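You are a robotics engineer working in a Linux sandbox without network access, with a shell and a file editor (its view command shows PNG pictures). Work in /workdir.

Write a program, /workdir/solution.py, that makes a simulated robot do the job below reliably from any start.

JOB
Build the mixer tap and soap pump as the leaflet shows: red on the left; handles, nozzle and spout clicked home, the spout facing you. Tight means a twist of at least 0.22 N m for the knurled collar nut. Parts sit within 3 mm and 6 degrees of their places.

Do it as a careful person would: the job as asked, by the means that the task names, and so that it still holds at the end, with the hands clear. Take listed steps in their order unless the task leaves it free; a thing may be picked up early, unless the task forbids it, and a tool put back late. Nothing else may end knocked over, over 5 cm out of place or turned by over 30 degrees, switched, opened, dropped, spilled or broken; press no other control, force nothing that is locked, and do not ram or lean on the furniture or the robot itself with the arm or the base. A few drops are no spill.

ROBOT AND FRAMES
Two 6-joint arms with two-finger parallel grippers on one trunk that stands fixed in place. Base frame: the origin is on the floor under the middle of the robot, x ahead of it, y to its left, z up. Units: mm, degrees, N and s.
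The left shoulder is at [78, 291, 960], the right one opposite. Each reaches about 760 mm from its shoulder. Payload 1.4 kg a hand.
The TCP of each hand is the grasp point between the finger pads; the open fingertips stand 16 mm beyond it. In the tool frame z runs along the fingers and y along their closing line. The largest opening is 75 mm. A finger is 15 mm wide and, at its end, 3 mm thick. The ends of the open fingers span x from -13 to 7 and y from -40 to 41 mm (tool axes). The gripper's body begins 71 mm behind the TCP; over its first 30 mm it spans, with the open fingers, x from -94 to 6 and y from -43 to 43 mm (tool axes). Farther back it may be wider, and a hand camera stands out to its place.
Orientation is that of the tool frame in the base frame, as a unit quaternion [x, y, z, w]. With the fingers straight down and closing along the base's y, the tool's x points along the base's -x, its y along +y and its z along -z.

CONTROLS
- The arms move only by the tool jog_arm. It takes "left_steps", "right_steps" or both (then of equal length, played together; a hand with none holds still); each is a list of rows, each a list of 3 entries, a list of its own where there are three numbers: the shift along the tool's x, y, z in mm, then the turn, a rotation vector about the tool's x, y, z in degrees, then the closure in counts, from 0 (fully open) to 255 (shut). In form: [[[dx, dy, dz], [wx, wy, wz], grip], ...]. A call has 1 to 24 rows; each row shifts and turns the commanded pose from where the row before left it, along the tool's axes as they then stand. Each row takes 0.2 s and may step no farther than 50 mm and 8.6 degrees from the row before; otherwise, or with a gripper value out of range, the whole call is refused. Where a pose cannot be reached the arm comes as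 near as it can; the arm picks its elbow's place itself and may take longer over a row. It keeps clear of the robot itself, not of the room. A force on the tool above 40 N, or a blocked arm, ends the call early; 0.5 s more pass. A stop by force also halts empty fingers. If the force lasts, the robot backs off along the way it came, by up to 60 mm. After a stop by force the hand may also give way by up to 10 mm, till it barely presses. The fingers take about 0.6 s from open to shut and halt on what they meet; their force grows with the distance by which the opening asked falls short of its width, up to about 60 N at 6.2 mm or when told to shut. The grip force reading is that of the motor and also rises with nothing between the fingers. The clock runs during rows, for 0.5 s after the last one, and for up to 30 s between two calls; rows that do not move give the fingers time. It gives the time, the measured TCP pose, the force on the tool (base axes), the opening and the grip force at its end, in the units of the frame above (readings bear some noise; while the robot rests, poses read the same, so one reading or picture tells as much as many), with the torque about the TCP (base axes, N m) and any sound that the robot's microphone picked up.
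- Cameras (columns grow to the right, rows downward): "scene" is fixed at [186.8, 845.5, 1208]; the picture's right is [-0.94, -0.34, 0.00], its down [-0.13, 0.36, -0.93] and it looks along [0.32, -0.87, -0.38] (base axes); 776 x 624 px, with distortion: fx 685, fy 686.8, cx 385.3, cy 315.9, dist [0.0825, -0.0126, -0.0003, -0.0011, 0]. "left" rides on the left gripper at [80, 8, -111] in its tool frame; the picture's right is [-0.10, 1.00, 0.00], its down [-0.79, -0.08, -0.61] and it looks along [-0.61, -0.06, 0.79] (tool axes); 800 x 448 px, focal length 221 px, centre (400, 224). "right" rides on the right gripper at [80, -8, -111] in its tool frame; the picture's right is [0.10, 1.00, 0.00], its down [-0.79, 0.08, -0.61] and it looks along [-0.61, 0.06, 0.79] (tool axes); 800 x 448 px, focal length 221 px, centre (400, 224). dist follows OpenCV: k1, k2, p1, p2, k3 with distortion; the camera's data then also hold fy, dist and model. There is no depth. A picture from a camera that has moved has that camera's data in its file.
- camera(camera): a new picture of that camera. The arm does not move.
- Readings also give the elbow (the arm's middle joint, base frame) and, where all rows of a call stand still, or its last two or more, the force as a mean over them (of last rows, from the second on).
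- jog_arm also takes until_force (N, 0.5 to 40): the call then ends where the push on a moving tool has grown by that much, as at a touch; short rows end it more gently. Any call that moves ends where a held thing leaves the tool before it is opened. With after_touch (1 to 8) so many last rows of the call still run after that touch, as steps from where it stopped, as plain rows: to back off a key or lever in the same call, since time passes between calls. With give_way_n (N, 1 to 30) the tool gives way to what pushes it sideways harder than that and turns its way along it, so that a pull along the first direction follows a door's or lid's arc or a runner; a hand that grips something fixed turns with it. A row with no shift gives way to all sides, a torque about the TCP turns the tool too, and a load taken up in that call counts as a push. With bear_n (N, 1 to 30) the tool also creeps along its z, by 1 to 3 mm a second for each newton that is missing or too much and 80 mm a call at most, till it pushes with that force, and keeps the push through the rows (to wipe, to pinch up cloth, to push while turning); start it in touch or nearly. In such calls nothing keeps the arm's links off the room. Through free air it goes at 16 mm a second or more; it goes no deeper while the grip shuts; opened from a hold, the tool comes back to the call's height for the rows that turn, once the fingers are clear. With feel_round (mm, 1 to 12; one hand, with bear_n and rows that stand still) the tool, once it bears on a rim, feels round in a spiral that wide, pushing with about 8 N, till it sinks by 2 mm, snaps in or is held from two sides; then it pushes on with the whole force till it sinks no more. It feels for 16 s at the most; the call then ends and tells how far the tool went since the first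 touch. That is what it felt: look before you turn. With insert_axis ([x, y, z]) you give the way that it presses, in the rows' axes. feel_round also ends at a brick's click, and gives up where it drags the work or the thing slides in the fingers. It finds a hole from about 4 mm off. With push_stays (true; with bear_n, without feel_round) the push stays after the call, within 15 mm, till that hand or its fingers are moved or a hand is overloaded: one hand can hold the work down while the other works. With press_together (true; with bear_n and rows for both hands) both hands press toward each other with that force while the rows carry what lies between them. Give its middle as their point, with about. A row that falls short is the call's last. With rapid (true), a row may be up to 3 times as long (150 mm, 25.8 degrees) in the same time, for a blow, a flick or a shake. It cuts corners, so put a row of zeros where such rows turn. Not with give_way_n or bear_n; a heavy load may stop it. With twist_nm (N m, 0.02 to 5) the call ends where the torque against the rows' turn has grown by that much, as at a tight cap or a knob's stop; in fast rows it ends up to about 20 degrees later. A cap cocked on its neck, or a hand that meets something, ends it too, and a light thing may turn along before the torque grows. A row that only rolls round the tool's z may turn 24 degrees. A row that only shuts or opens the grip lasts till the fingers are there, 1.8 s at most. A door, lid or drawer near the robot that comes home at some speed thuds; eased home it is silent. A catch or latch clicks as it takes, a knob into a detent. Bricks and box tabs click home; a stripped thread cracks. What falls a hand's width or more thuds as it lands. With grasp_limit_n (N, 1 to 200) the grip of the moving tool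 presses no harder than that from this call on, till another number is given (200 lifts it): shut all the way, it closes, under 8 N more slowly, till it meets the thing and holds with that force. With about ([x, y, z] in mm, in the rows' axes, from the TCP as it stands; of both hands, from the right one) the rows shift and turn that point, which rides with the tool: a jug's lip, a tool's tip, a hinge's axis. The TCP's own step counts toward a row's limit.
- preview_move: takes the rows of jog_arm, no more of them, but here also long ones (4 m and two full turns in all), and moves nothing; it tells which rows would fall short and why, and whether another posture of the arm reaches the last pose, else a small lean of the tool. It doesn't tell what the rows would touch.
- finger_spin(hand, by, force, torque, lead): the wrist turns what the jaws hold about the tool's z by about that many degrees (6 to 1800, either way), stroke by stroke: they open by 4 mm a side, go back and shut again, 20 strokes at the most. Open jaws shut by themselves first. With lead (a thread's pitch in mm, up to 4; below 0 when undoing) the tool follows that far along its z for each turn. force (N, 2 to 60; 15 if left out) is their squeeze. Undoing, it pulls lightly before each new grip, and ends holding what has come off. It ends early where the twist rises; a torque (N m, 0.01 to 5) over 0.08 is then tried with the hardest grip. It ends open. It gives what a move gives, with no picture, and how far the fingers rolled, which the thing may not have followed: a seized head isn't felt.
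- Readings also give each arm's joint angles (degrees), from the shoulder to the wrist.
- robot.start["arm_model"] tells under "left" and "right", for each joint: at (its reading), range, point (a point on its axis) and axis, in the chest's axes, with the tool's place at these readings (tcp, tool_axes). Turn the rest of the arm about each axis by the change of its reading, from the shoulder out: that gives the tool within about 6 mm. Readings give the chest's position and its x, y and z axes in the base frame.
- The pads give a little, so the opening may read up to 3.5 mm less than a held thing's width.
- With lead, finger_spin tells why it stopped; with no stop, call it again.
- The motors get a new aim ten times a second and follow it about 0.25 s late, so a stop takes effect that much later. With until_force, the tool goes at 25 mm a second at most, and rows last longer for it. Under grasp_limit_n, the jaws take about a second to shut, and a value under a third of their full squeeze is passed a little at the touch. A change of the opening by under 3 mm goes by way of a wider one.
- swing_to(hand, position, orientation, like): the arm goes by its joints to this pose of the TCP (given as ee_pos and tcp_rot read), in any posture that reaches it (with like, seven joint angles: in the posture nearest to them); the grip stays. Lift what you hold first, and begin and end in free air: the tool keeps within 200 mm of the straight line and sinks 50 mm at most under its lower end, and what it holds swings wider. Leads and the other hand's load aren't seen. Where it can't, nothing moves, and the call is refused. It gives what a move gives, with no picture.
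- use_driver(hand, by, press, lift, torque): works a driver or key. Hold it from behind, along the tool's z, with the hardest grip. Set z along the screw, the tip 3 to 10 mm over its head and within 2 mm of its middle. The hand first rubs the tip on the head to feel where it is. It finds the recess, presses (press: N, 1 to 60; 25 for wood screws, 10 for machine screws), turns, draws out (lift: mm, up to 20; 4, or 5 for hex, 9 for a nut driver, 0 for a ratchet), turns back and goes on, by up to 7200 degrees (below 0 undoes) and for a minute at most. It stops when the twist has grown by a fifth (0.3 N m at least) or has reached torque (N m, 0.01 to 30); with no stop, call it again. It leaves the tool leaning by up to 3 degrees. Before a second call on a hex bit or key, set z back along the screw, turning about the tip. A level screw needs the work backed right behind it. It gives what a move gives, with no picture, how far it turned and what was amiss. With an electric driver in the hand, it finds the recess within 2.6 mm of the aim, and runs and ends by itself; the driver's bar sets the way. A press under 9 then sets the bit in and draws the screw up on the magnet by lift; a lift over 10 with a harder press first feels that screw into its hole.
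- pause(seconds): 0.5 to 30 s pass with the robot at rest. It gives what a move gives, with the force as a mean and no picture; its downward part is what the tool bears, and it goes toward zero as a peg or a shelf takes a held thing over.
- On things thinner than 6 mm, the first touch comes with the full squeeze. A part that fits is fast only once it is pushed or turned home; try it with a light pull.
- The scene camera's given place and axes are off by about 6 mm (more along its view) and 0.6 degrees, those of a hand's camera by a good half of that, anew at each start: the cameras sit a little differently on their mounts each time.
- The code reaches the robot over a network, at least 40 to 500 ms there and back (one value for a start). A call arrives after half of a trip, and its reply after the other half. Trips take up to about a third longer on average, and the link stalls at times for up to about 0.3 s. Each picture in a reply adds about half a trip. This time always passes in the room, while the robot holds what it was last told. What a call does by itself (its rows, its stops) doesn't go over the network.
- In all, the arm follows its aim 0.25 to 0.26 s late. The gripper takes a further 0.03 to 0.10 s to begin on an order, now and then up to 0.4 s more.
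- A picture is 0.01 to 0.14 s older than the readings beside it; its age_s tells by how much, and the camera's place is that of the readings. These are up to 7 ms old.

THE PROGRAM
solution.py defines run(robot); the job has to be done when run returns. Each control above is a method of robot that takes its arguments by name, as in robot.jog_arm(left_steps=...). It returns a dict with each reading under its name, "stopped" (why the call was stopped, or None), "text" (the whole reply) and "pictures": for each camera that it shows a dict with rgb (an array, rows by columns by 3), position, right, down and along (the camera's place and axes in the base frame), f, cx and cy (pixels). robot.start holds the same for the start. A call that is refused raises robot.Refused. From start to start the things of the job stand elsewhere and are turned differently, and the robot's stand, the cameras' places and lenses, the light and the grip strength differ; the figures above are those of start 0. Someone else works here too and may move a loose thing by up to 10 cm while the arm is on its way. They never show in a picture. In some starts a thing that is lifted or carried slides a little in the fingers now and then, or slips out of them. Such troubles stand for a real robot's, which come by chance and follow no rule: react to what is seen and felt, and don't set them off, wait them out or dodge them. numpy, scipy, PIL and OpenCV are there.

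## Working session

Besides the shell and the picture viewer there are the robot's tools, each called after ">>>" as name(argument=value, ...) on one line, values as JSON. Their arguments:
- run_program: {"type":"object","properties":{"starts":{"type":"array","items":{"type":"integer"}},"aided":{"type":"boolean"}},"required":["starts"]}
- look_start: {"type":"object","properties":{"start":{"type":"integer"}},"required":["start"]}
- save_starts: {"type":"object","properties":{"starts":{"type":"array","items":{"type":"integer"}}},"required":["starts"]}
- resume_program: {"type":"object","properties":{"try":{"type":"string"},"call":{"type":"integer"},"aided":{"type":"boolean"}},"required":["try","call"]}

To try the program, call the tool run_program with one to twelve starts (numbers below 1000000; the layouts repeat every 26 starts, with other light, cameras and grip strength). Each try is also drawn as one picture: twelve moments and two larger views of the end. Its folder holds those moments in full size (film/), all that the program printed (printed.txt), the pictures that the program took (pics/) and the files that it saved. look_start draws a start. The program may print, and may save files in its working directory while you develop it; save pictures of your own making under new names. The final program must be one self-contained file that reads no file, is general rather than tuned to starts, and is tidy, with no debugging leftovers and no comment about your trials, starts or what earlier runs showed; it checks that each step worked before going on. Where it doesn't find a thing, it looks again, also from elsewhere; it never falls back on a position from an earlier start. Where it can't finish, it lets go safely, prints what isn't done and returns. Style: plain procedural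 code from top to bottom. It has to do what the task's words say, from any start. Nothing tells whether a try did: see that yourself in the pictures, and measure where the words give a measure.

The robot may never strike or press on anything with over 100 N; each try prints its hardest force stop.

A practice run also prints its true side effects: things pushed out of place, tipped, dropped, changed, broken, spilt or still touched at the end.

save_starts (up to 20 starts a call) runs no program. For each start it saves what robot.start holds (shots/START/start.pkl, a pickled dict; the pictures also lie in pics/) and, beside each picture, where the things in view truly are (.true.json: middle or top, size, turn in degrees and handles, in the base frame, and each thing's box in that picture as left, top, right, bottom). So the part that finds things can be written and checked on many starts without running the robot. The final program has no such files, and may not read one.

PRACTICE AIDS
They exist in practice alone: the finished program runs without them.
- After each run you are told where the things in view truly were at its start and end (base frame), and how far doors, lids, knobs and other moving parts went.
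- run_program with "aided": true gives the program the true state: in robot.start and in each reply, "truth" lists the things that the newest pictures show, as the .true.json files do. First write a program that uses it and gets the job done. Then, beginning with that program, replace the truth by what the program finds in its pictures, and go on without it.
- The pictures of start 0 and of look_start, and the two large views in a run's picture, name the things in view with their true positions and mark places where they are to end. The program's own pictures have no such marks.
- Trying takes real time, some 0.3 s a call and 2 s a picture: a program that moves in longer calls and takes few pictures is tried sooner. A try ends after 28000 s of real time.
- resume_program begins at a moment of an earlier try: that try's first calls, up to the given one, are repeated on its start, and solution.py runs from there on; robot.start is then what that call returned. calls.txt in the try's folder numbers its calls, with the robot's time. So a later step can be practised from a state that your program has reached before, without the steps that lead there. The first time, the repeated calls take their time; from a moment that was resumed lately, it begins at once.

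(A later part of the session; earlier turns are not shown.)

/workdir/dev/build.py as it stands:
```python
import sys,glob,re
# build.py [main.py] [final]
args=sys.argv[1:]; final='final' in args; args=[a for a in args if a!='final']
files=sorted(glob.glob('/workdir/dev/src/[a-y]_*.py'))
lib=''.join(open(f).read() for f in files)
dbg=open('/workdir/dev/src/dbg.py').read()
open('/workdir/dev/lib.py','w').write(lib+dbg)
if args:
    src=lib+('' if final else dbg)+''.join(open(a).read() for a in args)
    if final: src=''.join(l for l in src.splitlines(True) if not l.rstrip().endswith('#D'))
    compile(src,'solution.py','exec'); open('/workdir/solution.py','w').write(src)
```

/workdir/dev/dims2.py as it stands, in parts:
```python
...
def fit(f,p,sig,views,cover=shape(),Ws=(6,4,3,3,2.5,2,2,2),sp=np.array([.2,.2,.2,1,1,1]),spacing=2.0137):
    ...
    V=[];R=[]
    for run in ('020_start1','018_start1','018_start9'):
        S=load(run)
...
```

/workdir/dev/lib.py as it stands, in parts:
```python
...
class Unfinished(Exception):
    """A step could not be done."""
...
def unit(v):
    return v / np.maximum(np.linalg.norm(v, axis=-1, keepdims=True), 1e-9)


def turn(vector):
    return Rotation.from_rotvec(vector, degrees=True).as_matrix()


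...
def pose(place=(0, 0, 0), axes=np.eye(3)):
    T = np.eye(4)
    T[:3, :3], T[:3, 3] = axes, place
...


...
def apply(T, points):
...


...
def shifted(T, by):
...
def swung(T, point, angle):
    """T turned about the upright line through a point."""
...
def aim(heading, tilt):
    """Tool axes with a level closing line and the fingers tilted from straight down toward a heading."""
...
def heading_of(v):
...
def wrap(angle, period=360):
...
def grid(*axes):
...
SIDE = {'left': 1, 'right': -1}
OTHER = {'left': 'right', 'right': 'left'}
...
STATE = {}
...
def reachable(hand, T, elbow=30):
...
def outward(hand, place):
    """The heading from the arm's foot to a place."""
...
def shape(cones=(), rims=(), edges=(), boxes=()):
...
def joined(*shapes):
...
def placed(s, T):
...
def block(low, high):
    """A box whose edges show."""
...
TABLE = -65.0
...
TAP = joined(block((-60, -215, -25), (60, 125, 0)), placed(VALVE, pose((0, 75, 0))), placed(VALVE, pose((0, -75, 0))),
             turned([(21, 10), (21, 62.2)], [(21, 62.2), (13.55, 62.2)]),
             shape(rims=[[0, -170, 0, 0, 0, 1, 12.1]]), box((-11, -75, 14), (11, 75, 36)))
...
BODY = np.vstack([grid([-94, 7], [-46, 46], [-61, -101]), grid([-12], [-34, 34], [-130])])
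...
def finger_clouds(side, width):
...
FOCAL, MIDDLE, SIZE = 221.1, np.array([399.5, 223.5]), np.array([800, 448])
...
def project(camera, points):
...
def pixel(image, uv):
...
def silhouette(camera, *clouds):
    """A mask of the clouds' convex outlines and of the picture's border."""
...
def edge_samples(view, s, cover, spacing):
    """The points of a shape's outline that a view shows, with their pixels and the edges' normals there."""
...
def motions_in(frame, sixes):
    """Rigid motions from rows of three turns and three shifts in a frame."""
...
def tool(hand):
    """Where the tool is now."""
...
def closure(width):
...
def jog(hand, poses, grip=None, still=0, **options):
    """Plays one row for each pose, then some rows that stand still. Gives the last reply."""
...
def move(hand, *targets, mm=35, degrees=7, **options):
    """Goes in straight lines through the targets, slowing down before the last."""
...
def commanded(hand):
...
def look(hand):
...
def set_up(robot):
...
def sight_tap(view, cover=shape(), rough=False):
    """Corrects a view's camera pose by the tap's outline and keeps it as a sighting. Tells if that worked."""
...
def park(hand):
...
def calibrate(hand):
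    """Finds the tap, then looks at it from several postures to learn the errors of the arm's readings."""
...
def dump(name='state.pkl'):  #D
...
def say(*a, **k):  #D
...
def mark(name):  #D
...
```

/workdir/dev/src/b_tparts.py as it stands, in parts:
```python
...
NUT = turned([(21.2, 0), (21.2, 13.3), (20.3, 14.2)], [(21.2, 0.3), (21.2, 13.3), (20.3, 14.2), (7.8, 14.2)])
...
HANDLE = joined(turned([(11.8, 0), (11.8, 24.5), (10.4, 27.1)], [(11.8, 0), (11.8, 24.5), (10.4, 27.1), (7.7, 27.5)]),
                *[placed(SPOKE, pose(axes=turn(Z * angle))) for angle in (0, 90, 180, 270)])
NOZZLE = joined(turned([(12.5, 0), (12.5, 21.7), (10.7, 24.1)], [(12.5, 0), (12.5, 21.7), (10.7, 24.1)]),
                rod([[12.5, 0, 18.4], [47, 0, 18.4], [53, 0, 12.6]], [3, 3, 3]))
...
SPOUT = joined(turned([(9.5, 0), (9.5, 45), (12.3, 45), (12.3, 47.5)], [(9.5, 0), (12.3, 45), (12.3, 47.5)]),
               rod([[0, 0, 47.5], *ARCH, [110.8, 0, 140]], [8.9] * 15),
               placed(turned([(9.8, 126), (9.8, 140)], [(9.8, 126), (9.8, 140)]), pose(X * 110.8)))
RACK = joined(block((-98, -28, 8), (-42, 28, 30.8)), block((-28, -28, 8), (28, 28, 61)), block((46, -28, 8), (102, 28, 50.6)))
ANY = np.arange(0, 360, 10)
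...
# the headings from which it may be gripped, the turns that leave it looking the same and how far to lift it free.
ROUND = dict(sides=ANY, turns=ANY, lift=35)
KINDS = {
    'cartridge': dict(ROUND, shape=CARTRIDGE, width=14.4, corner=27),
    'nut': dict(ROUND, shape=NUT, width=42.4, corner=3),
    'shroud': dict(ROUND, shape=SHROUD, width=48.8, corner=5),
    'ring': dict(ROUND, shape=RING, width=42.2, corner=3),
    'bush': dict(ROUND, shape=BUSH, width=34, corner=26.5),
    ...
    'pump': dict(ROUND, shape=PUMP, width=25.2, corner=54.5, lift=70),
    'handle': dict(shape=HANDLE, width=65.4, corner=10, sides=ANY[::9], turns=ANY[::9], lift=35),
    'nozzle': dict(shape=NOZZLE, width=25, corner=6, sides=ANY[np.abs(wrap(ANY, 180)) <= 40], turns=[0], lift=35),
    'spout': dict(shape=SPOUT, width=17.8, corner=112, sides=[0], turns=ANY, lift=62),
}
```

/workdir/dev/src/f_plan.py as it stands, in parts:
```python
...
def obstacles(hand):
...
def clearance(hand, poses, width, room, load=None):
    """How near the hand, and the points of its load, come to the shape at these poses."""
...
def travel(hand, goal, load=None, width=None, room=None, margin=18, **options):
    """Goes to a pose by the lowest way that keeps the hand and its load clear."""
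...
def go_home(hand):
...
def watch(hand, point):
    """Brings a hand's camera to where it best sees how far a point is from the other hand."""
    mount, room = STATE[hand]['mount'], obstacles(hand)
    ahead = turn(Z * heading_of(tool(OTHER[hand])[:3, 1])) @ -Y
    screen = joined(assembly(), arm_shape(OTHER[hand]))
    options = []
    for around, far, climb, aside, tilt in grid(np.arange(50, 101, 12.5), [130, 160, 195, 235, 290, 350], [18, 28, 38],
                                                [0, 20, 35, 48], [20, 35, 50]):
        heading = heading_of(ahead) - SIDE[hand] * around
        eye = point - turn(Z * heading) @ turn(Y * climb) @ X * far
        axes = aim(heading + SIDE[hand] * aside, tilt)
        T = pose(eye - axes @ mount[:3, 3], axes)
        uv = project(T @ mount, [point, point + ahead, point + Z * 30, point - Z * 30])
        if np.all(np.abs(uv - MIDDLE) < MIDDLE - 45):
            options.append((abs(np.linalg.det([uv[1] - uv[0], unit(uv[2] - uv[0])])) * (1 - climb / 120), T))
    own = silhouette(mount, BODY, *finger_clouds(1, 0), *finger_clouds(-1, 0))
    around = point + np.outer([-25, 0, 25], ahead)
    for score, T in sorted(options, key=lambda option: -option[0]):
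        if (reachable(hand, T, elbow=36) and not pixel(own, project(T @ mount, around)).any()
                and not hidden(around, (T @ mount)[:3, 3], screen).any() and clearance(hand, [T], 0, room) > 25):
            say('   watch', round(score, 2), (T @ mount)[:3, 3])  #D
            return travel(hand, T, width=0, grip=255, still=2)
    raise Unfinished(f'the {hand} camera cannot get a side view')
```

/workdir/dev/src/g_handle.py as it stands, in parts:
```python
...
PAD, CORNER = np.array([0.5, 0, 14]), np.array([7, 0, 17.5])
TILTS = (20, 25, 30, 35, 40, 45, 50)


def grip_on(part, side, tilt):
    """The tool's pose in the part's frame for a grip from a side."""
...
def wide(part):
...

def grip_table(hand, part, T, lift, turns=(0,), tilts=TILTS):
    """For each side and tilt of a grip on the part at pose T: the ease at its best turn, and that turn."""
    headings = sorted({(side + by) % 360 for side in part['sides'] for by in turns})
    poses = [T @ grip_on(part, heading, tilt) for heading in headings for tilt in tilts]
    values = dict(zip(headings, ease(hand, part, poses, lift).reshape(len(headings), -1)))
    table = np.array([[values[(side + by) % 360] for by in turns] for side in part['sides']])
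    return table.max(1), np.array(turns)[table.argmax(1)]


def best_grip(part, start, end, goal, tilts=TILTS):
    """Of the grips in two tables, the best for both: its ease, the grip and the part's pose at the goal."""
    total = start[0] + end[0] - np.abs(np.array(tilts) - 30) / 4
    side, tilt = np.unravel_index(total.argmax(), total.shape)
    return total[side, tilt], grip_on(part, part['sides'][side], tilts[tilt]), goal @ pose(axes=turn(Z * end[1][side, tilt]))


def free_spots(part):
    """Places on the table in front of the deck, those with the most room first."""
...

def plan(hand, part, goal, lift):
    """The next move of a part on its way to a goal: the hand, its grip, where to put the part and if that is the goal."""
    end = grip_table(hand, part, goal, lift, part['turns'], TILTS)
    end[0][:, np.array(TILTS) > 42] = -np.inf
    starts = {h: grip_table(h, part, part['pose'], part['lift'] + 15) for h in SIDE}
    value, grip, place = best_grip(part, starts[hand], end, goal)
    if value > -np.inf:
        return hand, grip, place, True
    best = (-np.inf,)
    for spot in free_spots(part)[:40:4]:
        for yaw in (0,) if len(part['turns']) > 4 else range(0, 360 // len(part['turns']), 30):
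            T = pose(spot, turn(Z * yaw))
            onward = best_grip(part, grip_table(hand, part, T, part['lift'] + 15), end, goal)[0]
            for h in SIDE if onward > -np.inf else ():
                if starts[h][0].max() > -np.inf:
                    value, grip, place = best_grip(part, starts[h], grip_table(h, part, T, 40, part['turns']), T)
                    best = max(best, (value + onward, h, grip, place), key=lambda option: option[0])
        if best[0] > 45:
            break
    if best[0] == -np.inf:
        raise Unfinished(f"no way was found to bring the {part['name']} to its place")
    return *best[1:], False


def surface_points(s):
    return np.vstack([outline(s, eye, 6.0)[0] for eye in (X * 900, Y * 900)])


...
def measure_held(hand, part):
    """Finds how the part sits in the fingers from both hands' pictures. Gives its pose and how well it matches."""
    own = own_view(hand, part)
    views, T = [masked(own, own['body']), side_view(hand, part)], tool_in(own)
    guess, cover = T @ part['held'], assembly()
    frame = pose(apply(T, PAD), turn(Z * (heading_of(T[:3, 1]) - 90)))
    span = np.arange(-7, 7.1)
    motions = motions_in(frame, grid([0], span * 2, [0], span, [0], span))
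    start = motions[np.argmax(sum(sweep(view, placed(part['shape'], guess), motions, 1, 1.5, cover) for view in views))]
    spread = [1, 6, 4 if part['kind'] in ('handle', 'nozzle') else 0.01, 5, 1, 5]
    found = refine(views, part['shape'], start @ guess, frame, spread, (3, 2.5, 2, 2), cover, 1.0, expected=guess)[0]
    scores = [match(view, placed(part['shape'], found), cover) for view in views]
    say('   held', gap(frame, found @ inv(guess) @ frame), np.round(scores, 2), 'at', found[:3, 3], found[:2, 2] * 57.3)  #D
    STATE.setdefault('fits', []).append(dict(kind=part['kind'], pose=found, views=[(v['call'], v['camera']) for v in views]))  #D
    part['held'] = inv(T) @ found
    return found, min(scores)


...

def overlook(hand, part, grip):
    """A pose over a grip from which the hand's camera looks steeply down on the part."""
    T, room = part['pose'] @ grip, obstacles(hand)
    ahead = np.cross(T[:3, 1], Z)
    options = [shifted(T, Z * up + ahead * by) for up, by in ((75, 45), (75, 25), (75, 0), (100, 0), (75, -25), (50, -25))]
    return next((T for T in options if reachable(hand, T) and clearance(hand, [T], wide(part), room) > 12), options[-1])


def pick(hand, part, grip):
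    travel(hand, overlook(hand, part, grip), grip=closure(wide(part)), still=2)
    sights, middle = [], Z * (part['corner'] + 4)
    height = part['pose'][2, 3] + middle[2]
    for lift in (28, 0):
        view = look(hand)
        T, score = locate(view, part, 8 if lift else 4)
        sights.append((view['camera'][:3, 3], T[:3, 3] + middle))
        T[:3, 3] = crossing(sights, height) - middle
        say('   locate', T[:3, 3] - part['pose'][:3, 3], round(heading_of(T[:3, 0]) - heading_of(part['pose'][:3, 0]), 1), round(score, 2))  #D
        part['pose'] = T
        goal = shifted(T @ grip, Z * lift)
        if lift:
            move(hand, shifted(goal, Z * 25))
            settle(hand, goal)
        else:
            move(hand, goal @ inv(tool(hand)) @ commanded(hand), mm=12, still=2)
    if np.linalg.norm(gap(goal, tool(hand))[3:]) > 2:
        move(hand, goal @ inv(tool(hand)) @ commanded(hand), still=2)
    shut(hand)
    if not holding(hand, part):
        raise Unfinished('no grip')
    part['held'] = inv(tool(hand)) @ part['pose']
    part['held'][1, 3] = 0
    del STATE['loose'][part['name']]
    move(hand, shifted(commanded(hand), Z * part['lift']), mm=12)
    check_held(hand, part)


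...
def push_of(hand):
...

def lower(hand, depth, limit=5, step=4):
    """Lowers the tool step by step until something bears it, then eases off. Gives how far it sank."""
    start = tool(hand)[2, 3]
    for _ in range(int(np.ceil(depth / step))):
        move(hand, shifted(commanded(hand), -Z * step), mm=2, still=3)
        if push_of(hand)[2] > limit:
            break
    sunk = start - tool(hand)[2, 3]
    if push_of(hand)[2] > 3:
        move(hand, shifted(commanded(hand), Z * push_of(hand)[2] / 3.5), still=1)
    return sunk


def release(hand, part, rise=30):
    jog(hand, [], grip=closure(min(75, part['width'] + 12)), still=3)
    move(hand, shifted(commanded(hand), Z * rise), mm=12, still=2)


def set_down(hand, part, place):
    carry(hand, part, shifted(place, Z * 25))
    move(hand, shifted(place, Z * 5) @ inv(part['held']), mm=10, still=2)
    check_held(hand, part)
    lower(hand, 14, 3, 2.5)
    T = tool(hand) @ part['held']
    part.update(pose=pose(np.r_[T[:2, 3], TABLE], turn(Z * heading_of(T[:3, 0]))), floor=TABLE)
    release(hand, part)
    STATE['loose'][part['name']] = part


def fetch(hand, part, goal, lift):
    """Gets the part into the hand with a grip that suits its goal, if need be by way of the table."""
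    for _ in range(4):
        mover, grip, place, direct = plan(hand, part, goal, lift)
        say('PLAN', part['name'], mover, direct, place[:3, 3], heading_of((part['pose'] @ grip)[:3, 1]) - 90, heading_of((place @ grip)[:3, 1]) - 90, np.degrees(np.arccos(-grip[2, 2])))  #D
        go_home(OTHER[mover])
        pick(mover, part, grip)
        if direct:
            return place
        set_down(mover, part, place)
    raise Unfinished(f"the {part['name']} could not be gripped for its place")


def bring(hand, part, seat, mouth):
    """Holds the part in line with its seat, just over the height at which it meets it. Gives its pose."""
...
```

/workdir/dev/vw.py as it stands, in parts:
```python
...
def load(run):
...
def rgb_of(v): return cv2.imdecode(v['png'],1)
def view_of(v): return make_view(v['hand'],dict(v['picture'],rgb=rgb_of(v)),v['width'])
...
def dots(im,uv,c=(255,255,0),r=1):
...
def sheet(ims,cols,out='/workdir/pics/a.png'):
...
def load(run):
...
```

```bash
cd /workdir/dev; python3 - <<'E'
p='src/b_tparts.py'; s=open(p).read()
s=s.replace("""ROUND = dict(sides=ANY, turns=ANY, lift=35)""","""ROUND = dict(sides=ANY, turns=ANY, lift=35, tilts=(20, 25, 30, 35, 40, 45, 50))""")
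s=s.replace("""    'handle': dict(shape=HANDLE, width=65.4, corner=10, sides=ANY[::9], turns=ANY[::9], lift=35),
    'nozzle': dict(shape=NOZZLE, width=25, corner=6, sides=ANY[np.abs(wrap(ANY, 180)) <= 40], turns=[0], lift=35),
    'spout': dict(shape=SPOUT, width=17.8, corner=112, sides=[0], turns=ANY, lift=62),""","""    'handle': dict(ROUND, shape=HANDLE, width=65.4, corner=10, sides=ANY[::9], turns=ANY[::9]),
    'nozzle': dict(ROUND, shape=NOZZLE, width=25, corner=6, sides=ANY[np.abs(wrap(ANY, 180)) <= 40], turns=[0]),
    'spout': dict(shape=SPOUT, width=17.8, corner=90, sides=[0], turns=[60, 70], lift=62, tilts=(45,)),""")
open(p,'w').write(s)

p='src/g_handle.py'; s=open(p).read()
s=s.replace("TILTS = (20, 25, 30, 35, 40, 45, 50)\n","")
s=s.replace("def grip_table(hand, part, T, lift, turns=(0,), tilts=TILTS):","def grip_table(hand, part, T, lift, turns=(0,)):")
s=s.replace("for heading in headings for tilt in tilts]","for heading in headings for tilt in part['tilts']]")
s=s.replace("def best_grip(part, start, end, goal, tilts=TILTS):","def best_grip(part, start, end, goal):")
s=s.replace("""    total = start[0] + end[0] - np.abs(np.array(tilts) - 30) / 4
""","""    tilts = np.array(part['tilts'])
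    total = start[0] + end[0] - np.abs(tilts - 30) / 4
""")
a=s.index("def plan("); b=s.index("def surface_points")
s=s[:a]+'''def plan(part, goal, lift):
    """The next move of a part on its way to a goal: the hand, its grip, where to put the part and if that is the goal."""
    ends = {hand: grip_table(hand, part, goal, lift, part['turns']) for hand in SIDE}
    starts = {hand: grip_table(hand, part, part['pose'], part['lift'] + 15) for hand in SIDE}
    for values, _ in ends.values():
        values[:, np.array(part['tilts']) > max(42, part['tilts'][0])] = -np.inf
    value, grip, place, hand = max(((*best_grip(part, starts[h], ends[h], goal), h) for h in SIDE), key=lambda o: o[0])
    if value > -np.inf:
        return hand, grip, place, True
    best = (-np.inf,)
    for spot in free_spots(part)[:40:4]:
        for yaw in (0,) if len(part['turns']) > 4 else range(0, 360 // len(part['turns']), 30):
            T = pose(spot, turn(Z * yaw))
            onward = max(best_grip(part, grip_table(h, part, T, part['lift'] + 15), ends[h], goal)[0] for h in SIDE)
            for hand in SIDE if onward > -np.inf else ():
                if starts[hand][0].max() > -np.inf:
                    value, grip, place = best_grip(part, starts[hand], grip_table(hand, part, T, 40, part['turns']), T)
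                    best = max(best, (value + onward, hand, grip, place), key=lambda option: option[0])
        if best[0] > 45:
            break
    if best[0] == -np.inf:
        raise Unfinished(f"no way was found to bring the {part['name']} to its place")
    return *best[1:], False


'''+s[b:]
a=s.index("def overlook("); b=s.index("def pick(")
s=s[:a]+'''def overlook(hand, part, grip):
    """A pose over a grip from which the hand's camera looks steeply down on the whole part."""
    T, room, mount = part['pose'] @ grip, obstacles(hand), STATE[hand]['mount']
    ahead, options = np.cross(T[:3, 1], Z), []
    points = apply(part['pose'], grid([-12, 12], [-12, 12], [0, part['corner']]))
    for up, by, lean in grid([100, 75, 50], np.arange(-30, 51, 10), [0, 10, 20]):
        over = shifted(T, Z * up + ahead * by) @ pose(axes=turn(Y * lean))
        sight = unit(points.mean(0) - (over @ mount)[:3, 3])
        inside = np.min(MIDDLE - np.abs(project(over @ mount, points) - MIDDLE))
        options.append((np.degrees(np.arcsin(-sight[2])) - up / 5 - lean / 2 + 2 * min(inside - 30, 0), over))
    for _, over in sorted(options, key=lambda option: -option[0]):
        if reachable(hand, over) and clearance(hand, [over], wide(part), room) > 12:
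            return over
    return shifted(T, Z * 45)


'''+s[b:]
s=s.replace("""def fetch(hand, part, goal, lift):
    \"\"\"Gets the part into the hand with a grip that suits its goal, if need be by way of the table.\"\"\"""","""def fetch(part, goal, lift):
    \"\"\"Gets the part into a hand with a grip that suits its goal, if need be by way of the table.\"\"\"""")
s=s.replace("plan(hand, part, goal, lift)\n        say","plan(part, goal, lift)\n        say").replace("            return place\n","            return mover, place\n")
s=s.replace("""    span = np.arange(-7, 7.1)
    motions = motions_in(frame, grid([0], span * 2, [0], span, [0], span))""","""    span = np.arange(-7, 7.1)
    motions = motions_in(frame, grid([0], span * min(2, 70 / part['corner']), [0], span, [0], span))""")
s=s.replace("4 if part['kind'] in ('handle', 'nozzle') else 0.01","4 if len(part['turns']) <= 4 else 0.01")
a=s.index("def lower("); b=s.index("def release(")
s=s[:a]+'''def lower(hand, depth, limit=5):
    """Lowers the tool step by step by a depth or until something bears it. Gives what is left of the depth."""
    floor = tool(hand)[2, 3] - depth
    for step in (4, 4) + (6,) * 14:
        left = tool(hand)[2, 3] - floor
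        if left < 0.8:
            break
        move(hand, shifted(commanded(hand), -Z * min(step, left)), mm=2, still=2)
        if push_of(hand)[2] > limit:
            break
    return tool(hand)[2, 3] - floor


def ease_off(hand):
    if push_of(hand)[2] > 3:
        move(hand, shifted(commanded(hand), Z * push_of(hand)[2] / 3), still=1)


'''+s[b:]
s=s.replace("""    lower(hand, 14, 3, 2.5)
""","""    lower(hand, 12, 3)
    ease_off(hand)
""")
open(p,'w').write(s)

p='src/f_plan.py'; s=open(p).read()
s=s.replace("""        if np.all(np.abs(uv - MIDDLE) < MIDDLE - 45):
            options.append((abs(np.linalg.det([uv[1] - uv[0], unit(uv[2] - uv[0])])) * (1 - climb / 120), T))
    own = silhouette(mount, BODY, *finger_clouds(1, 0), *finger_clouds(-1, 0))
""","""        seen = np.mean(~pixel(own, project(T @ mount, landmarks)))
        if np.all(np.abs(uv - MIDDLE) < MIDDLE - 45) and seen > 0.25:
            sharpness = abs(np.linalg.det([uv[1] - uv[0], unit(uv[2] - uv[0])]))
            options.append((sharpness * (1 - climb / 120) * min(seen, 0.6), T))
""")
s=s.replace("""    options = []
    for around""","""    own = silhouette(mount, BODY, *finger_clouds(1, 0), *finger_clouds(-1, 0))
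    landmarks = np.vstack([grid([-60, 60], np.linspace(-215, 125, 6), [0]), grid([-22, 22], [-75, 0, 75], [0, 30, 60])])
    options = []
    for around""")
open(p,'w').write(s)
E
cat > xlib.py <<'E'


O = np.array([540, 15, 795.])
def from_truth(truth):
    for k, t in truth.items():
        if k[0] == 'soap pump flange': O[1] = t['centre'][1] + 290
    for k, t in truth.items():
        kind = k[0].split()[-1]
        c = np.array(t['centre']) - O; c[2] = t['foot_top_z'][0] - O[2]; yaw = t['yaw'] - 90
        if kind == 'nozzle': c = c - turn(Z * yaw) @ X * 21.5
        if kind in KINDS and kind != 'spout':
            name = k[0].split()[0] + ' ' + kind if kind in ('cartridge', 'handle') else kind
            while name in STATE['loose']: name += '2'
            STATE['loose'][name] = dict(KINDS[kind], kind=kind, name=name, floor=c[2] + {'flange': 22.8, 'pump': 52.6}.get(kind, 0), pose=pose(c, turn(Z * yaw)))
    STATE['loose']['rack'] = dict(shape=RACK, pose=pose((-100, -290, TABLE)))
    STATE['loose']['spout'] = dict(KINDS['spout'], kind='spout', name='spout', floor=-14, pose=pose((-24, -292, -59), turn(Z * -40)))


def step(name, xy, seat, mouth, yaw=0, let=True):
    part = STATE['loose'][name]; STATE['tag'] = name; say('STEP', name)
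    goal = pose((*xy, seat), turn(Z * yaw))
    hand, place = fetch(part, shifted(goal, Z * 3), mouth - seat + 25)
    now = bring(hand, part, place, mouth); tell(part['kind']); STATE['part'] = part; STATE['now'] = now; mark(name.replace(' ', '_'))
    left = lower(hand, now[2, 3] - seat); say('   BASE', round(seat + left, 1)); tell(part['kind'])
    part['pose'] = pose((*xy, seat), place[:3, :3])
    if let:
        ease_off(hand); release(hand, part); look(hand); tell(part['kind'])
        STATE['built'].append(placed(part['shape'], goal)); mark(name.replace(' ', '_') + '_done')
    return hand, part


SURVEY = {'left': [(-130, 200, 150, 0, 15), (0, 230, 130, -10, 30), (-150, 40, 150, 30, 15), (-20, 330, 130, -45, 30)],
          'right': [(-130, -330, 180, 0, 15), (-60, -430, 120, -10, 20), (-160, -130, 150, -30, 15), (-150, -420, 140, 40, 15)]}
def start_aided(robot):
    set_up(robot)
    truth = {}
    def collect(r):
        for t in r.get('truth', []):
            if 'centre' in t: truth[t['name'], tuple(t['centre'])] = t
    collect(robot.start)
    for h in SIDE: park(h)
    for h in SIDE:
        STATE['tag'] = 'cal'; calibrate(h); collect(STATE['reply']); STATE['tag'] = 'survey'
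        move(h, shifted(tool(h), Z * 70 - X * 110))
        for x, y, z, heading, tilt in SURVEY[h]:
            T = pose((x, y, z), aim(heading, tilt))
            if reachable(h, T): move(h, T, still=2); look(h); collect(STATE['reply'])
        park(h)
    from_truth(truth); STATE['truth'] = truth; mark('calibrated')


def tell(name):
    for t in STATE['reply'].get('truth', []):
        if name in t['name'] and 'centre' in t and min(np.hypot(*(np.array(t['centre']) - O - tool(h)[:3, 3])[:2]) for h in SIDE) < 90: say('      TRUTH', t['name'], np.array(t['centre']) - O, 'tilt', t.get('tilt'), 'yaw', t.get('yaw'), np.array(t['foot_top_z']) - O[2])
E
cat > x8.py <<'E'


def twist(hand, axis):
    return STATE['reply'][hand + '_moment'][2] + np.cross(tool(hand)[:3, 3] - axis, push_of(hand))[2] / 1000


def arc(T, point, start, end, step=8.2):
    return [swung(T, point, a) for a in np.linspace(start, end, int(abs(end - start) / step) + 2)[1:]]


def tighten(hand, nut, axis, top):
    height = 58
    go_home(OTHER[hand])
    middle = outward(hand, axis); span = 60
    at = lambda: heading_of(commanded(hand)[:3, 1]) - 90 - middle
    jog(hand, arc(commanded(hand), axis, 0, -span - at()), still=2)
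    for stroke in range(15):
        T = pose((*axis[:2], height + 1)) @ grip_on(nut, middle, 30)
        jog(hand, [commanded(hand)] + arc(T, axis, at(), span), grip=closure(55), still=0)
        jog(hand, [], grip=255, still=1, grasp_limit_n=25)
        r = jog(hand, arc(T, axis, span, -span), twist_nm=0.12)
        say('   twist', stroke, round(twist(hand, axis), 2)); tell('nut')
        height = max(52, height - 0.5)
        if r['stopped'] and stroke > 8: break
    T = pose((*axis[:2], height + 1)) @ grip_on(nut, middle, 30)
    jog(hand, [commanded(hand)] + arc(T, axis, at(), 25), grip=closure(55), still=1)
    jog(hand, [], grip=255, still=2, grasp_limit_n=25); jog(hand, [], grip=255, still=2, grasp_limit_n=200); mark('seated')
    for i in range(22):
        r = jog(hand, [swung(commanded(hand), axis, -3)], still=2 * (i % 2)); say('   TWIST', i, round(twist(hand, axis), 2)); tell('nut')
        if twist(hand, axis) > top or 'crack' in r['text']: break
    jog(hand, [], still=6); say('   TWIST rest', round(twist(hand, axis), 2))
    release(hand, nut, 45)


def press(hand, part, limit=30):
    for _ in range(9):
        move(hand, shifted(commanded(hand), -Z * 2.5), mm=1.5, still=2); tell(part['kind'])
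        if push_of(hand)[2] > limit or 'click' in STATE['reply']['text']: break
    ease_off(hand); tell(part['kind'])
    move(hand, shifted(commanded(hand), Z * 3), still=2); say('   PULL'); tell(part['kind']); move(hand, shifted(commanded(hand), -Z * 3), still=2)


def swivel(part):
    hand, seat = 'left', part['pose']
    for h in SIDE: go_home(h)
    STATE['loose']['spout'] = part
    yaw = heading_of(seat[:3, 0]); best = None
    for side, tilt in grid(np.arange(-180, -119, 10), [35, 40, 45, 50, 55]):
        T = seat @ pose((110.8, 0, 136), aim(side, tilt)) @ pose((2, 0, -10))
        way = [T] + arc(T, seat[:3, 3], 0, 180 - yaw)
        n = next((i for i, T in enumerate(way) if not reachable(hand, T, 33)), len(way))
        if n and (best is None or n > len(best)): best = way[:n]; say('   swivel', side, tilt, n, len(way))
    back = lambda T: shifted(T, np.cross(T[:3, 1], Z) * -40)
    travel(hand, back(best[0]), grip=closure(55), width=55, still=2); sight_tap(look(hand))
    move(hand, best[0], mm=12, still=2); look(hand)
    jog(hand, [], grip=255, still=2, grasp_limit_n=10); tell('spout')
    jog(hand, best[1:6], still=2); tell('spout'); jog(hand, best[6:], still=2); tell('spout')
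    jog(hand, [], grip=closure(55), still=2); move(hand, back(commanded(hand)), mm=12, still=2); sight_tap(look(hand)); tell('spout')


def run(robot):
    red = [t['centre'][:2] for t in robot.start['truth'] if t['name'] == 'red tap cartridge'][0]
    which = WHICH[tuple(red)]
    def valve(colour, y, top):
        step(colour + ' cartridge', (0, y), 36, 61.4)
        hand, part = step('nut', (0, y), 56, 87, let=False); ease_off(hand)
        if hand != ('left' if y > 0 else 'right'):
            release(hand, part, 45); go_home(hand); hand = OTHER[hand]
            T = pose((0, y, 59)) @ grip_on(part, outward(hand, (0, y)) - 59, 30)
            travel(hand, shifted(T, Z * 45), grip=closure(58), still=1); move(hand, T, mm=12, still=1)
        tighten(hand, part, np.array([0, y, 60.]), top)
        STATE['built'].append(placed(NUT, pose((0, y, 52))))
        step('shroud', (0, y), 50, 87)
        hand, part = step(colour + ' handle', (0, y), 72, 87, let=False); press(hand, part); release(hand, part); look(hand); look(OTHER[hand]); tell('handle')
    def soap():
        step('flange', (0, -170), -22.6, 0); step('pump', (0, -170), -30.6, 21.4)
        hand, part = step('nozzle', (0, -170), 30, 48.4, yaw=180, let=False); press(hand, part); release(hand, part); look(hand); look(OTHER[hand]); tell('nozzle')
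    def spout():
        step('bush', (0, 0), 36.2, 62.2); step('ring', (0, 0), 62.2, 71.2)
        hand, part = step('spout', (0, 0), 28, 75.3, let=False); press(hand, part)
        jog(hand, [], grip=closure(40), still=3); move(hand, shifted(commanded(hand), np.cross(tool(hand)[:3, 1], Z) * -40), mm=12, still=2); look(hand); look(OTHER[hand]); tell('spout')
        mark('spout_in'); swivel(part)
    try:
        start_aided(robot)
        if which == 0: valve('red', 75, 0.6)
        if which == 1: valve('blue', -75, 2.5)
        if which == 2: soap()
        if which == 3:
            step('flange', (0, -170), -22.6, 0); step('pump', (0, -170), -30.6, 21.4); spout()
    except Unfinished as error:
        print(error); say('FAILED', error)
        for h in SIDE: look(h)
    finally:
        dump()
E
python3 - <<'E'
import json
W={}
for s,w in {2:0,4:0,5:1,6:1,11:1,7:2,8:2,10:3,12:3,13:3}.items():
    T=json.load(open(f'/workdir/shots/{s}/pics/000_scene.true.json'))['things']
    W[tuple([t['centre'][:2] for t in T if t['name']=='red tap cartridge'][0])]=w
open('/workdir/dev/x8.py','a').write(f'\nWHICH = {W}\n'); print(W)
E
python3 build.py xlib.py x8.py; cat > n4.py <<'E'
from vw import *
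import time
S=pickle.load(open('/workdir/runs/018_start1/mark_red_cartridge_done.pkl','rb')); STATE.update(S)
for s in STATE['built']: s['boxes']=np.zeros((0,4,4))
for k,p in list(STATE['loose'].items()):
    if 'kind' in p: p.update(KINDS[p['kind']])
    else: del STATE['loose'][k]
STATE['loose']['rack'] = dict(shape=RACK, pose=pose((-100, -290, TABLE)))
STATE['loose']['spout'] = dict(KINDS['spout'], kind='spout', name='spout', floor=-14, pose=pose((-24, -292, -59), turn(Z * -40)))
for name,g,lift in (('blue cartridge',pose((0,-75,39)),50),('nut2',pose((0,-75,58)),55),('blue handle',pose((0,-75,78)),37),('nozzle',pose((0,-170,36),turn(Z*180)),40),('spout',pose((0,0,31)),72)):
    t=time.process_time(); p=STATE['loose'][name]; h,grip,place,d=plan(p,g,lift); o=overlook(h,p,grip); T=p['pose']@grip
    print(name,h,d,place[:3,3],round(heading_of(T[:3,1])-90),round(heading_of((place@grip)[:3,1])-90),round(np.degrees(np.arccos(-grip[2,2]))),'over',o[:3,3]-T[:3,3],round(np.degrees(np.arccos(-o[2,2]))),round(time.process_time()-t,1))
E
python3 n4.py
```

```text
{(323.0, 335.0): 0, (343.0, 328.0): 0, (359.0, 297.0): 1, (422.0, 376.0): 1, (417.0, 112.0): 1, (396.0, 209.0): 2, (427.0, 213.0): 2, (359.0, 356.0): 3, (372.0, 226.0): 3, (436.0, 374.0): 3}
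blue cartridge right True [  0. -75.  39.] 59 30 30 over [ 0.  0. 45.] 30 0.8
nut2 right True [  0. -75.  58.] 51 30 30 over [-18.88 -23.31  50.  ] 30 0.9Traceback (most recent call last):
  File "/workdir/dev/n4.py", line 11, in <module>
    t=time.process_time(); p=STATE['loose'][name]; h,grip,place,d=plan(p,g,lift); o=overlook(h,p,grip); T=p['pose']@grip
                                                                  ~~~~^^^^^^^^^^
  File "/workdir/dev/lib.py", line 887, in plan
    raise Unfinished(f"no way was found to bring the {part['name']} to its place")
lib.Unfinished: no way was found to bring the blue handle to its place
```

```bash
cd /workdir/dev; cat > lay.py <<'E'
import json,glob,numpy as np
def layout(s):
    out={}
    for f in glob.glob(f'/workdir/shots/{s}/pics/*.true.json'):
        for t in json.load(open(f))['things']:
            if 'centre' in t: out[t['name'],tuple(t['centre'])]=t
    return out
if __name__=='__main__':
    for s in range(26):
        L=layout(s); oy=[t['centre'][1]+290 for t in L.values() if t['name']=='soap pump flange'][0]
        f=lambda n:[(int(t['centre'][0]-540),int(t['centre'][1]-oy),int((t['yaw']+45)%90-45)) for t in L.values() if t['name']==n]
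        print(s,'blue',f('blue cross handle'),'red',f('red cross handle'),'shr',[x[:2] for x in f('valve shroud')],'noz',[(int(t['centre'][0]-540),int(t['centre'][1]-oy),int(t['yaw']-90)) for t in L.values() if t['name']=='soap nozzle'],len(L), sorted({k[0] for k in L if 'leaf' in k[0]}))
E
python3 lay.py; grep -h leaflet -A0 /dev/null; python3 - <<'E'
import sys; sys.path.insert(0,'/workdir/dev')
from vw import *
S=load('020_start1')
seen={}
for r in S['log']:
    for t in r.get('truth',[]): seen[t['name'],str(t.get('centre'))[:8]]=t
for k,t in seen.items():
    if not any(w in k[0] for w in KINDS): print({a:b for a,b in t.items() if a!='box'})
E
```

```text
0 blue [(106, 84, 28)] red [(168, 253, -38)] shr [(60, 240), (-21, 231)] noz [(-51, -423, -8)] 14 []
1 blue [(84, 159, -36)] red [(143, 262, 13)] shr [(-53, 306), (-73, 191)] noz [(28, -452, 17)] 14 []
2 blue [(101, 89, -33)] red [(59, 291, 12)] shr [(-64, 291), (-143, 81)] noz [(-27, -409, -10)] 14 []
3 blue [] red [(93, 300, 27)] shr [(-17, 295), (-51, 177)] noz [(45, -440, -23)] 13 []
4 blue [] red [(147, 303, 15)] shr [(-39, 284), (-77, 182)] noz [(11, -433, -6)] 13 []
5 blue [] red [(169, 267, 28)] shr [(22, 325), (-31, 151)] noz [(3, -431, -7)] 13 []
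6 blue [] red [(118, 320, 18)] shr [(-40, 292), (-20, 193)] noz [(62, -445, -22)] 13 []
7 blue [(48, 197, -39)] red [(136, 312, -37)] shr [(31, 322), (-50, 161)] noz [(48, -423, -25)] 14 []
8 blue [] red [(155, 249, 21)] shr [(27, 207), (-54, 172)] noz [(10, -437, -17)] 13 []
9 blue [(104, 190, -41)] red [(32, 290, 10)] shr [(-60, 266), (3, 176)] noz [(-24, -428, -18)] 14 []
10 blue [(73, 191, -19)] red [(35, 299, 15)] shr [(-182, 152), (-36, 195)] noz [(51, -435, -40)] 16 []
11 blue [] red [(105, 313, 42)] shr [(-9, 315), (-26, 162)] noz [(-10, -423, 6)] 13 []
12 blue [(62, 193, 32)] red [(127, 309, -25)] shr [(-39, 269), (-42, 160)] noz [(-41, -450, 4)] 14 []
13 blue [(42, 175, -17)] red [(59, 312, 24)] shr [(-51, 332), (-52, 209)] noz [(6, -431, -36)] 16 []
14 blue [(38, 182, -40)] red [(102, 302, 38)] shr [(0, 329), (-68, 215)] noz [(64, -410, -20)] 14 []
15 blue [(50, 192, 44)] red [(48, 329, -41)] shr [(-52, 267), (-44, 190)] noz [(51, -452, -13)] 14 []
16 blue [(47, 202, -44)] red [(169, 265, 4)] shr [(-22, 320), (-124, 78)] noz [(-34, -418, 15)] 14 []
17 blue [] red [(82, 307, 22)] shr [(-28, 280), (-128, 85)] noz [(-28, -440, -33)] 13 []
18 blue [(106, 143, -23)] red [(106, 314, -39)] shr [(-56, 230)] noz [(81, -406, 0)] 13 []
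19 blue [(46, 183, -36)] red [(170, 298, 32)] shr [(-43, 288), (-57, 189)] noz [(-30, -453, -22)] 14 []
20 blue [] red [(91, 305, 12)] shr [(-130, 315), (-40, 179)] noz [(42, -439, -33)] 13 []
21 blue [] red [(60, 296, -44)] shr [(-52, 309), (-74, 188)] noz [(71, -437, 25)] 13 []
22 blue [(83, 173, 21)] red [(93, 290, -38)] shr [(-45, 304), (-12, 217)] noz [(-102, -378, 10)] 14 []
23 blue [(85, 175, 29)] red [(105, 331, -45)] shr [(-65, 298), (-82, 161)] noz [(67, -437, 6)] 14 []
24 blue [] red [(49, 295, -34)] shr [(-45, 283), (-113, 156)] noz [(28, -446, -6)] 13 []
25 blue [(-97, 63, 37)] red [(112, 287, 14)] shr [(14, 334), (-70, 176)] noz [(-7, -440, 22)] 14 []
{'name': 'leaflet', 'centre': [771.0, -10.0, 943.0], 'size': [420.0, 193.0, 265.0], 'yaw': -90.0, 'tilt': 0, 'foot_top_z': [810.0, 1075.0]}
{'name': 'concrete sample', 'centre': [380.0, -575.0, 738.0], 'size': [48.0, 75.0, 16.0], 'yaw': -87.0, 'tilt': 0, 'foot_top_z': [730.0, 746.0]}
{'name': 'oak sample', 'centre': [490.0, -575.0, 738.0], 'size': [48.0, 75.0, 16.0], 'yaw': -94.0, 'tilt': 0, 'foot_top_z': [730.0, 746.0]}
{'name': 'leaflet', 'centre': [964.0, -130.0, 923.0], 'size': [420.0, 193.0, 265.0], 'yaw': 90.0, 'tilt': 0, 'foot_top_z': [790.0, 1055.0]}
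{'name': 'blue door sample', 'centre': [600.0, -575.0, 738.0], 'size': [48.0, 75.0, 16.0], 'yaw': -88.0, 'tilt': 0, 'foot_top_z': [730.0, 746.0]}
```

```bash
cd /workdir/dev; python3 - <<'E'
from vw import *
S=load('017_start3')
print([(k,t['yaw']) for k,t in S['truth'].items() if 'handle' in k[0]])
import glob
ims=[]
for s in (0,3,4,5):
    im=cv2.imread(f'/workdir/shots/{s}/pics/000_scene.png')[270:500,40:460]; ims.append(cv2.resize((255*(im/255.)**.7).astype(np.uint8),None,fx=1.8,fy=1.8,interpolation=cv2.INTER_CUBIC))
sheet(ims,2)
E
```

```text
[(('red cross handle', (633.0, 315.0, 744.0)), -63.0), (('blue cross handle', (581.0, 199.0, 744.0)), -49.0)]
```

View /workdir/pics/a.png

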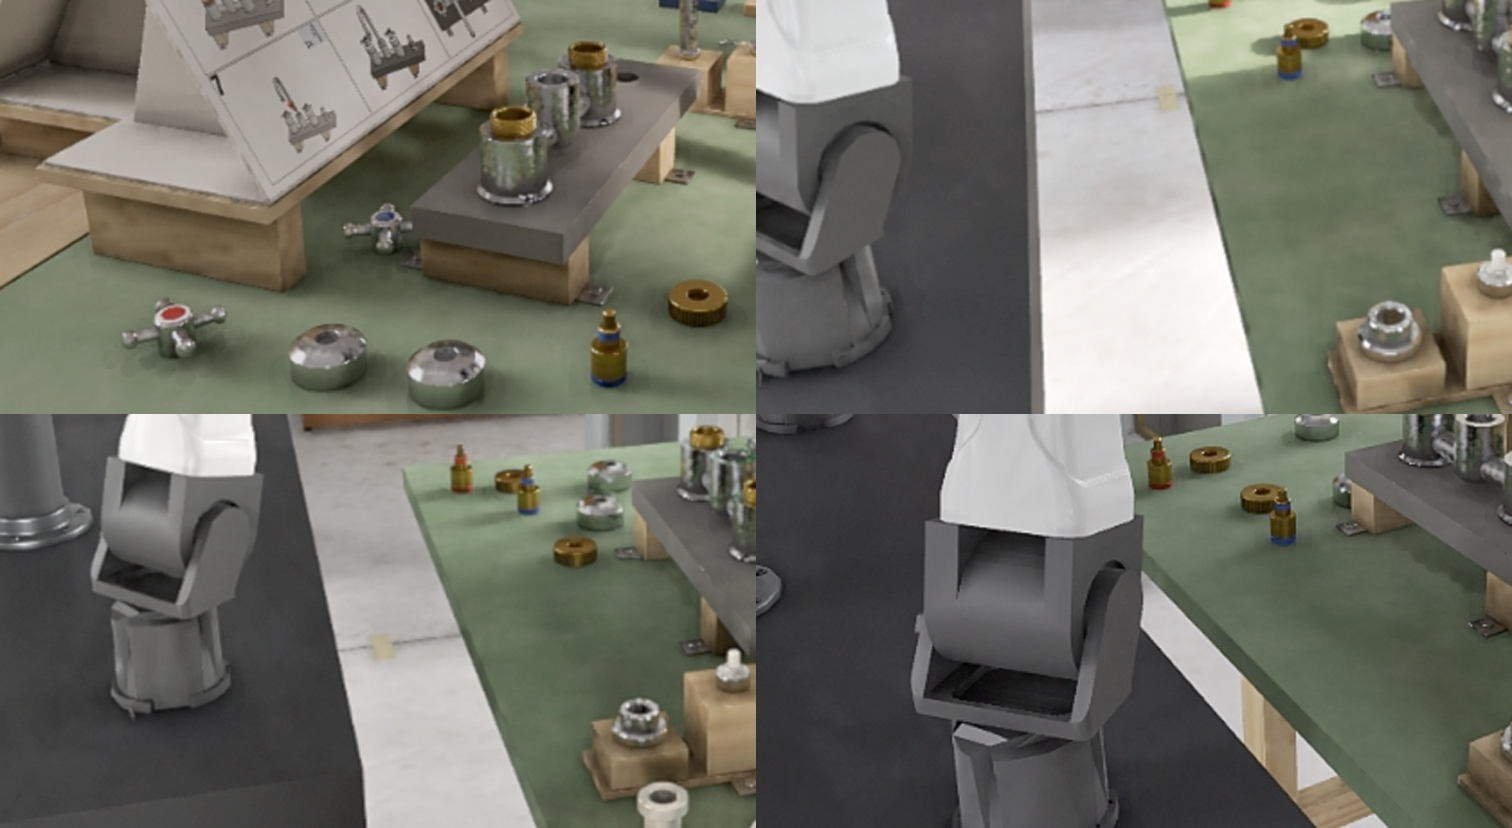

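```bash
cd /workdir/dev; cat > dims3.py <<'E'
from dims2 import *
def furn(p):
    e=[[p['lx'],-235,15,p['lx'],185,15],[p['lx'],185,15,p['tx'],185,280],[p['lx'],-235,15,p['tx'],-235,280]]
    return joined(block((p['bx'],-25-p['by'],p['bz']),(335,-25+p['by'],15)),
      *[block((p['gx'],-25+s*p['gy']-p['gw'],-65),(315,-25+s*p['gy']+p['gw'],p['bz'])) for s in(1,-1)],shape(edges=e),
      *[block((-p['dx'],y-p['dw'],-65),(p['dx'],y+p['dw'],-25)) for y in(p['d1'],p['d2'])])
V=[];R=[]
for run in ('018_start1','018_start9','017_start3'):
    S=load(run); STATE['built']=[]
    for v in S['views'][:18]:
        w=view_of(v)
        if sight_tap(w): V.append(w); R.append(rgb_of(v))
P=dict(lx=134.5,tx=327,bx=130,by=216,bz=3,gx=150,gy=165,gw=20,dx=55,dw=15,d1=108,d2=-110)
p,Ts=fit(furn,P,{k:8 for k in P},V,TAP,Ws=(12,9,7,5,4,3,2,2),sp=np.array([.1,.1,.1,.3,.3,.3]),spacing=4.0137)
ims=[]
for i in (0,5,6,9,13,15):
    im=(255*(R[i]/255.)**.7).astype(np.uint8)[...,::-1].copy(); dots(im,edge_samples(V[i],furn(p),TAP,6)[1]); ims.append(im[::-1,::-1])
sheet(ims,2)
E
python3 dims3.py | grep -v "  tap"
```

```text
{'lx': 139.7, 'tx': 297.7, 'bx': 139.4, 'by': 214.1, 'bz': 0.1, 'gx': 151.1, 'gy': 174.2, 'gw': 20.2, 'dx': 59.1, 'dw': 20.1, 'd1': 96.3, 'd2': -115.4}
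[0.58 0.53 0.48 0.44 0.84 0.57 0.55 0.52 0.59 0.55 0.44 0.54 0.7  0.55 0.44 0.55 0.45 0.46 0.62 0.52 0.48 0.4  0.83 0.56 0.54 0.53 0.56 0.55 0.57 0.73 0.56 0.43 0.56 0.5  0.51 0.48 0.56 0.55 0.49 0.61 0.63 0.58 0.54
 0.54 0.56 0.5  0.45 0.56 0.64 0.59 0.43 0.46 0.47 0.51]
```

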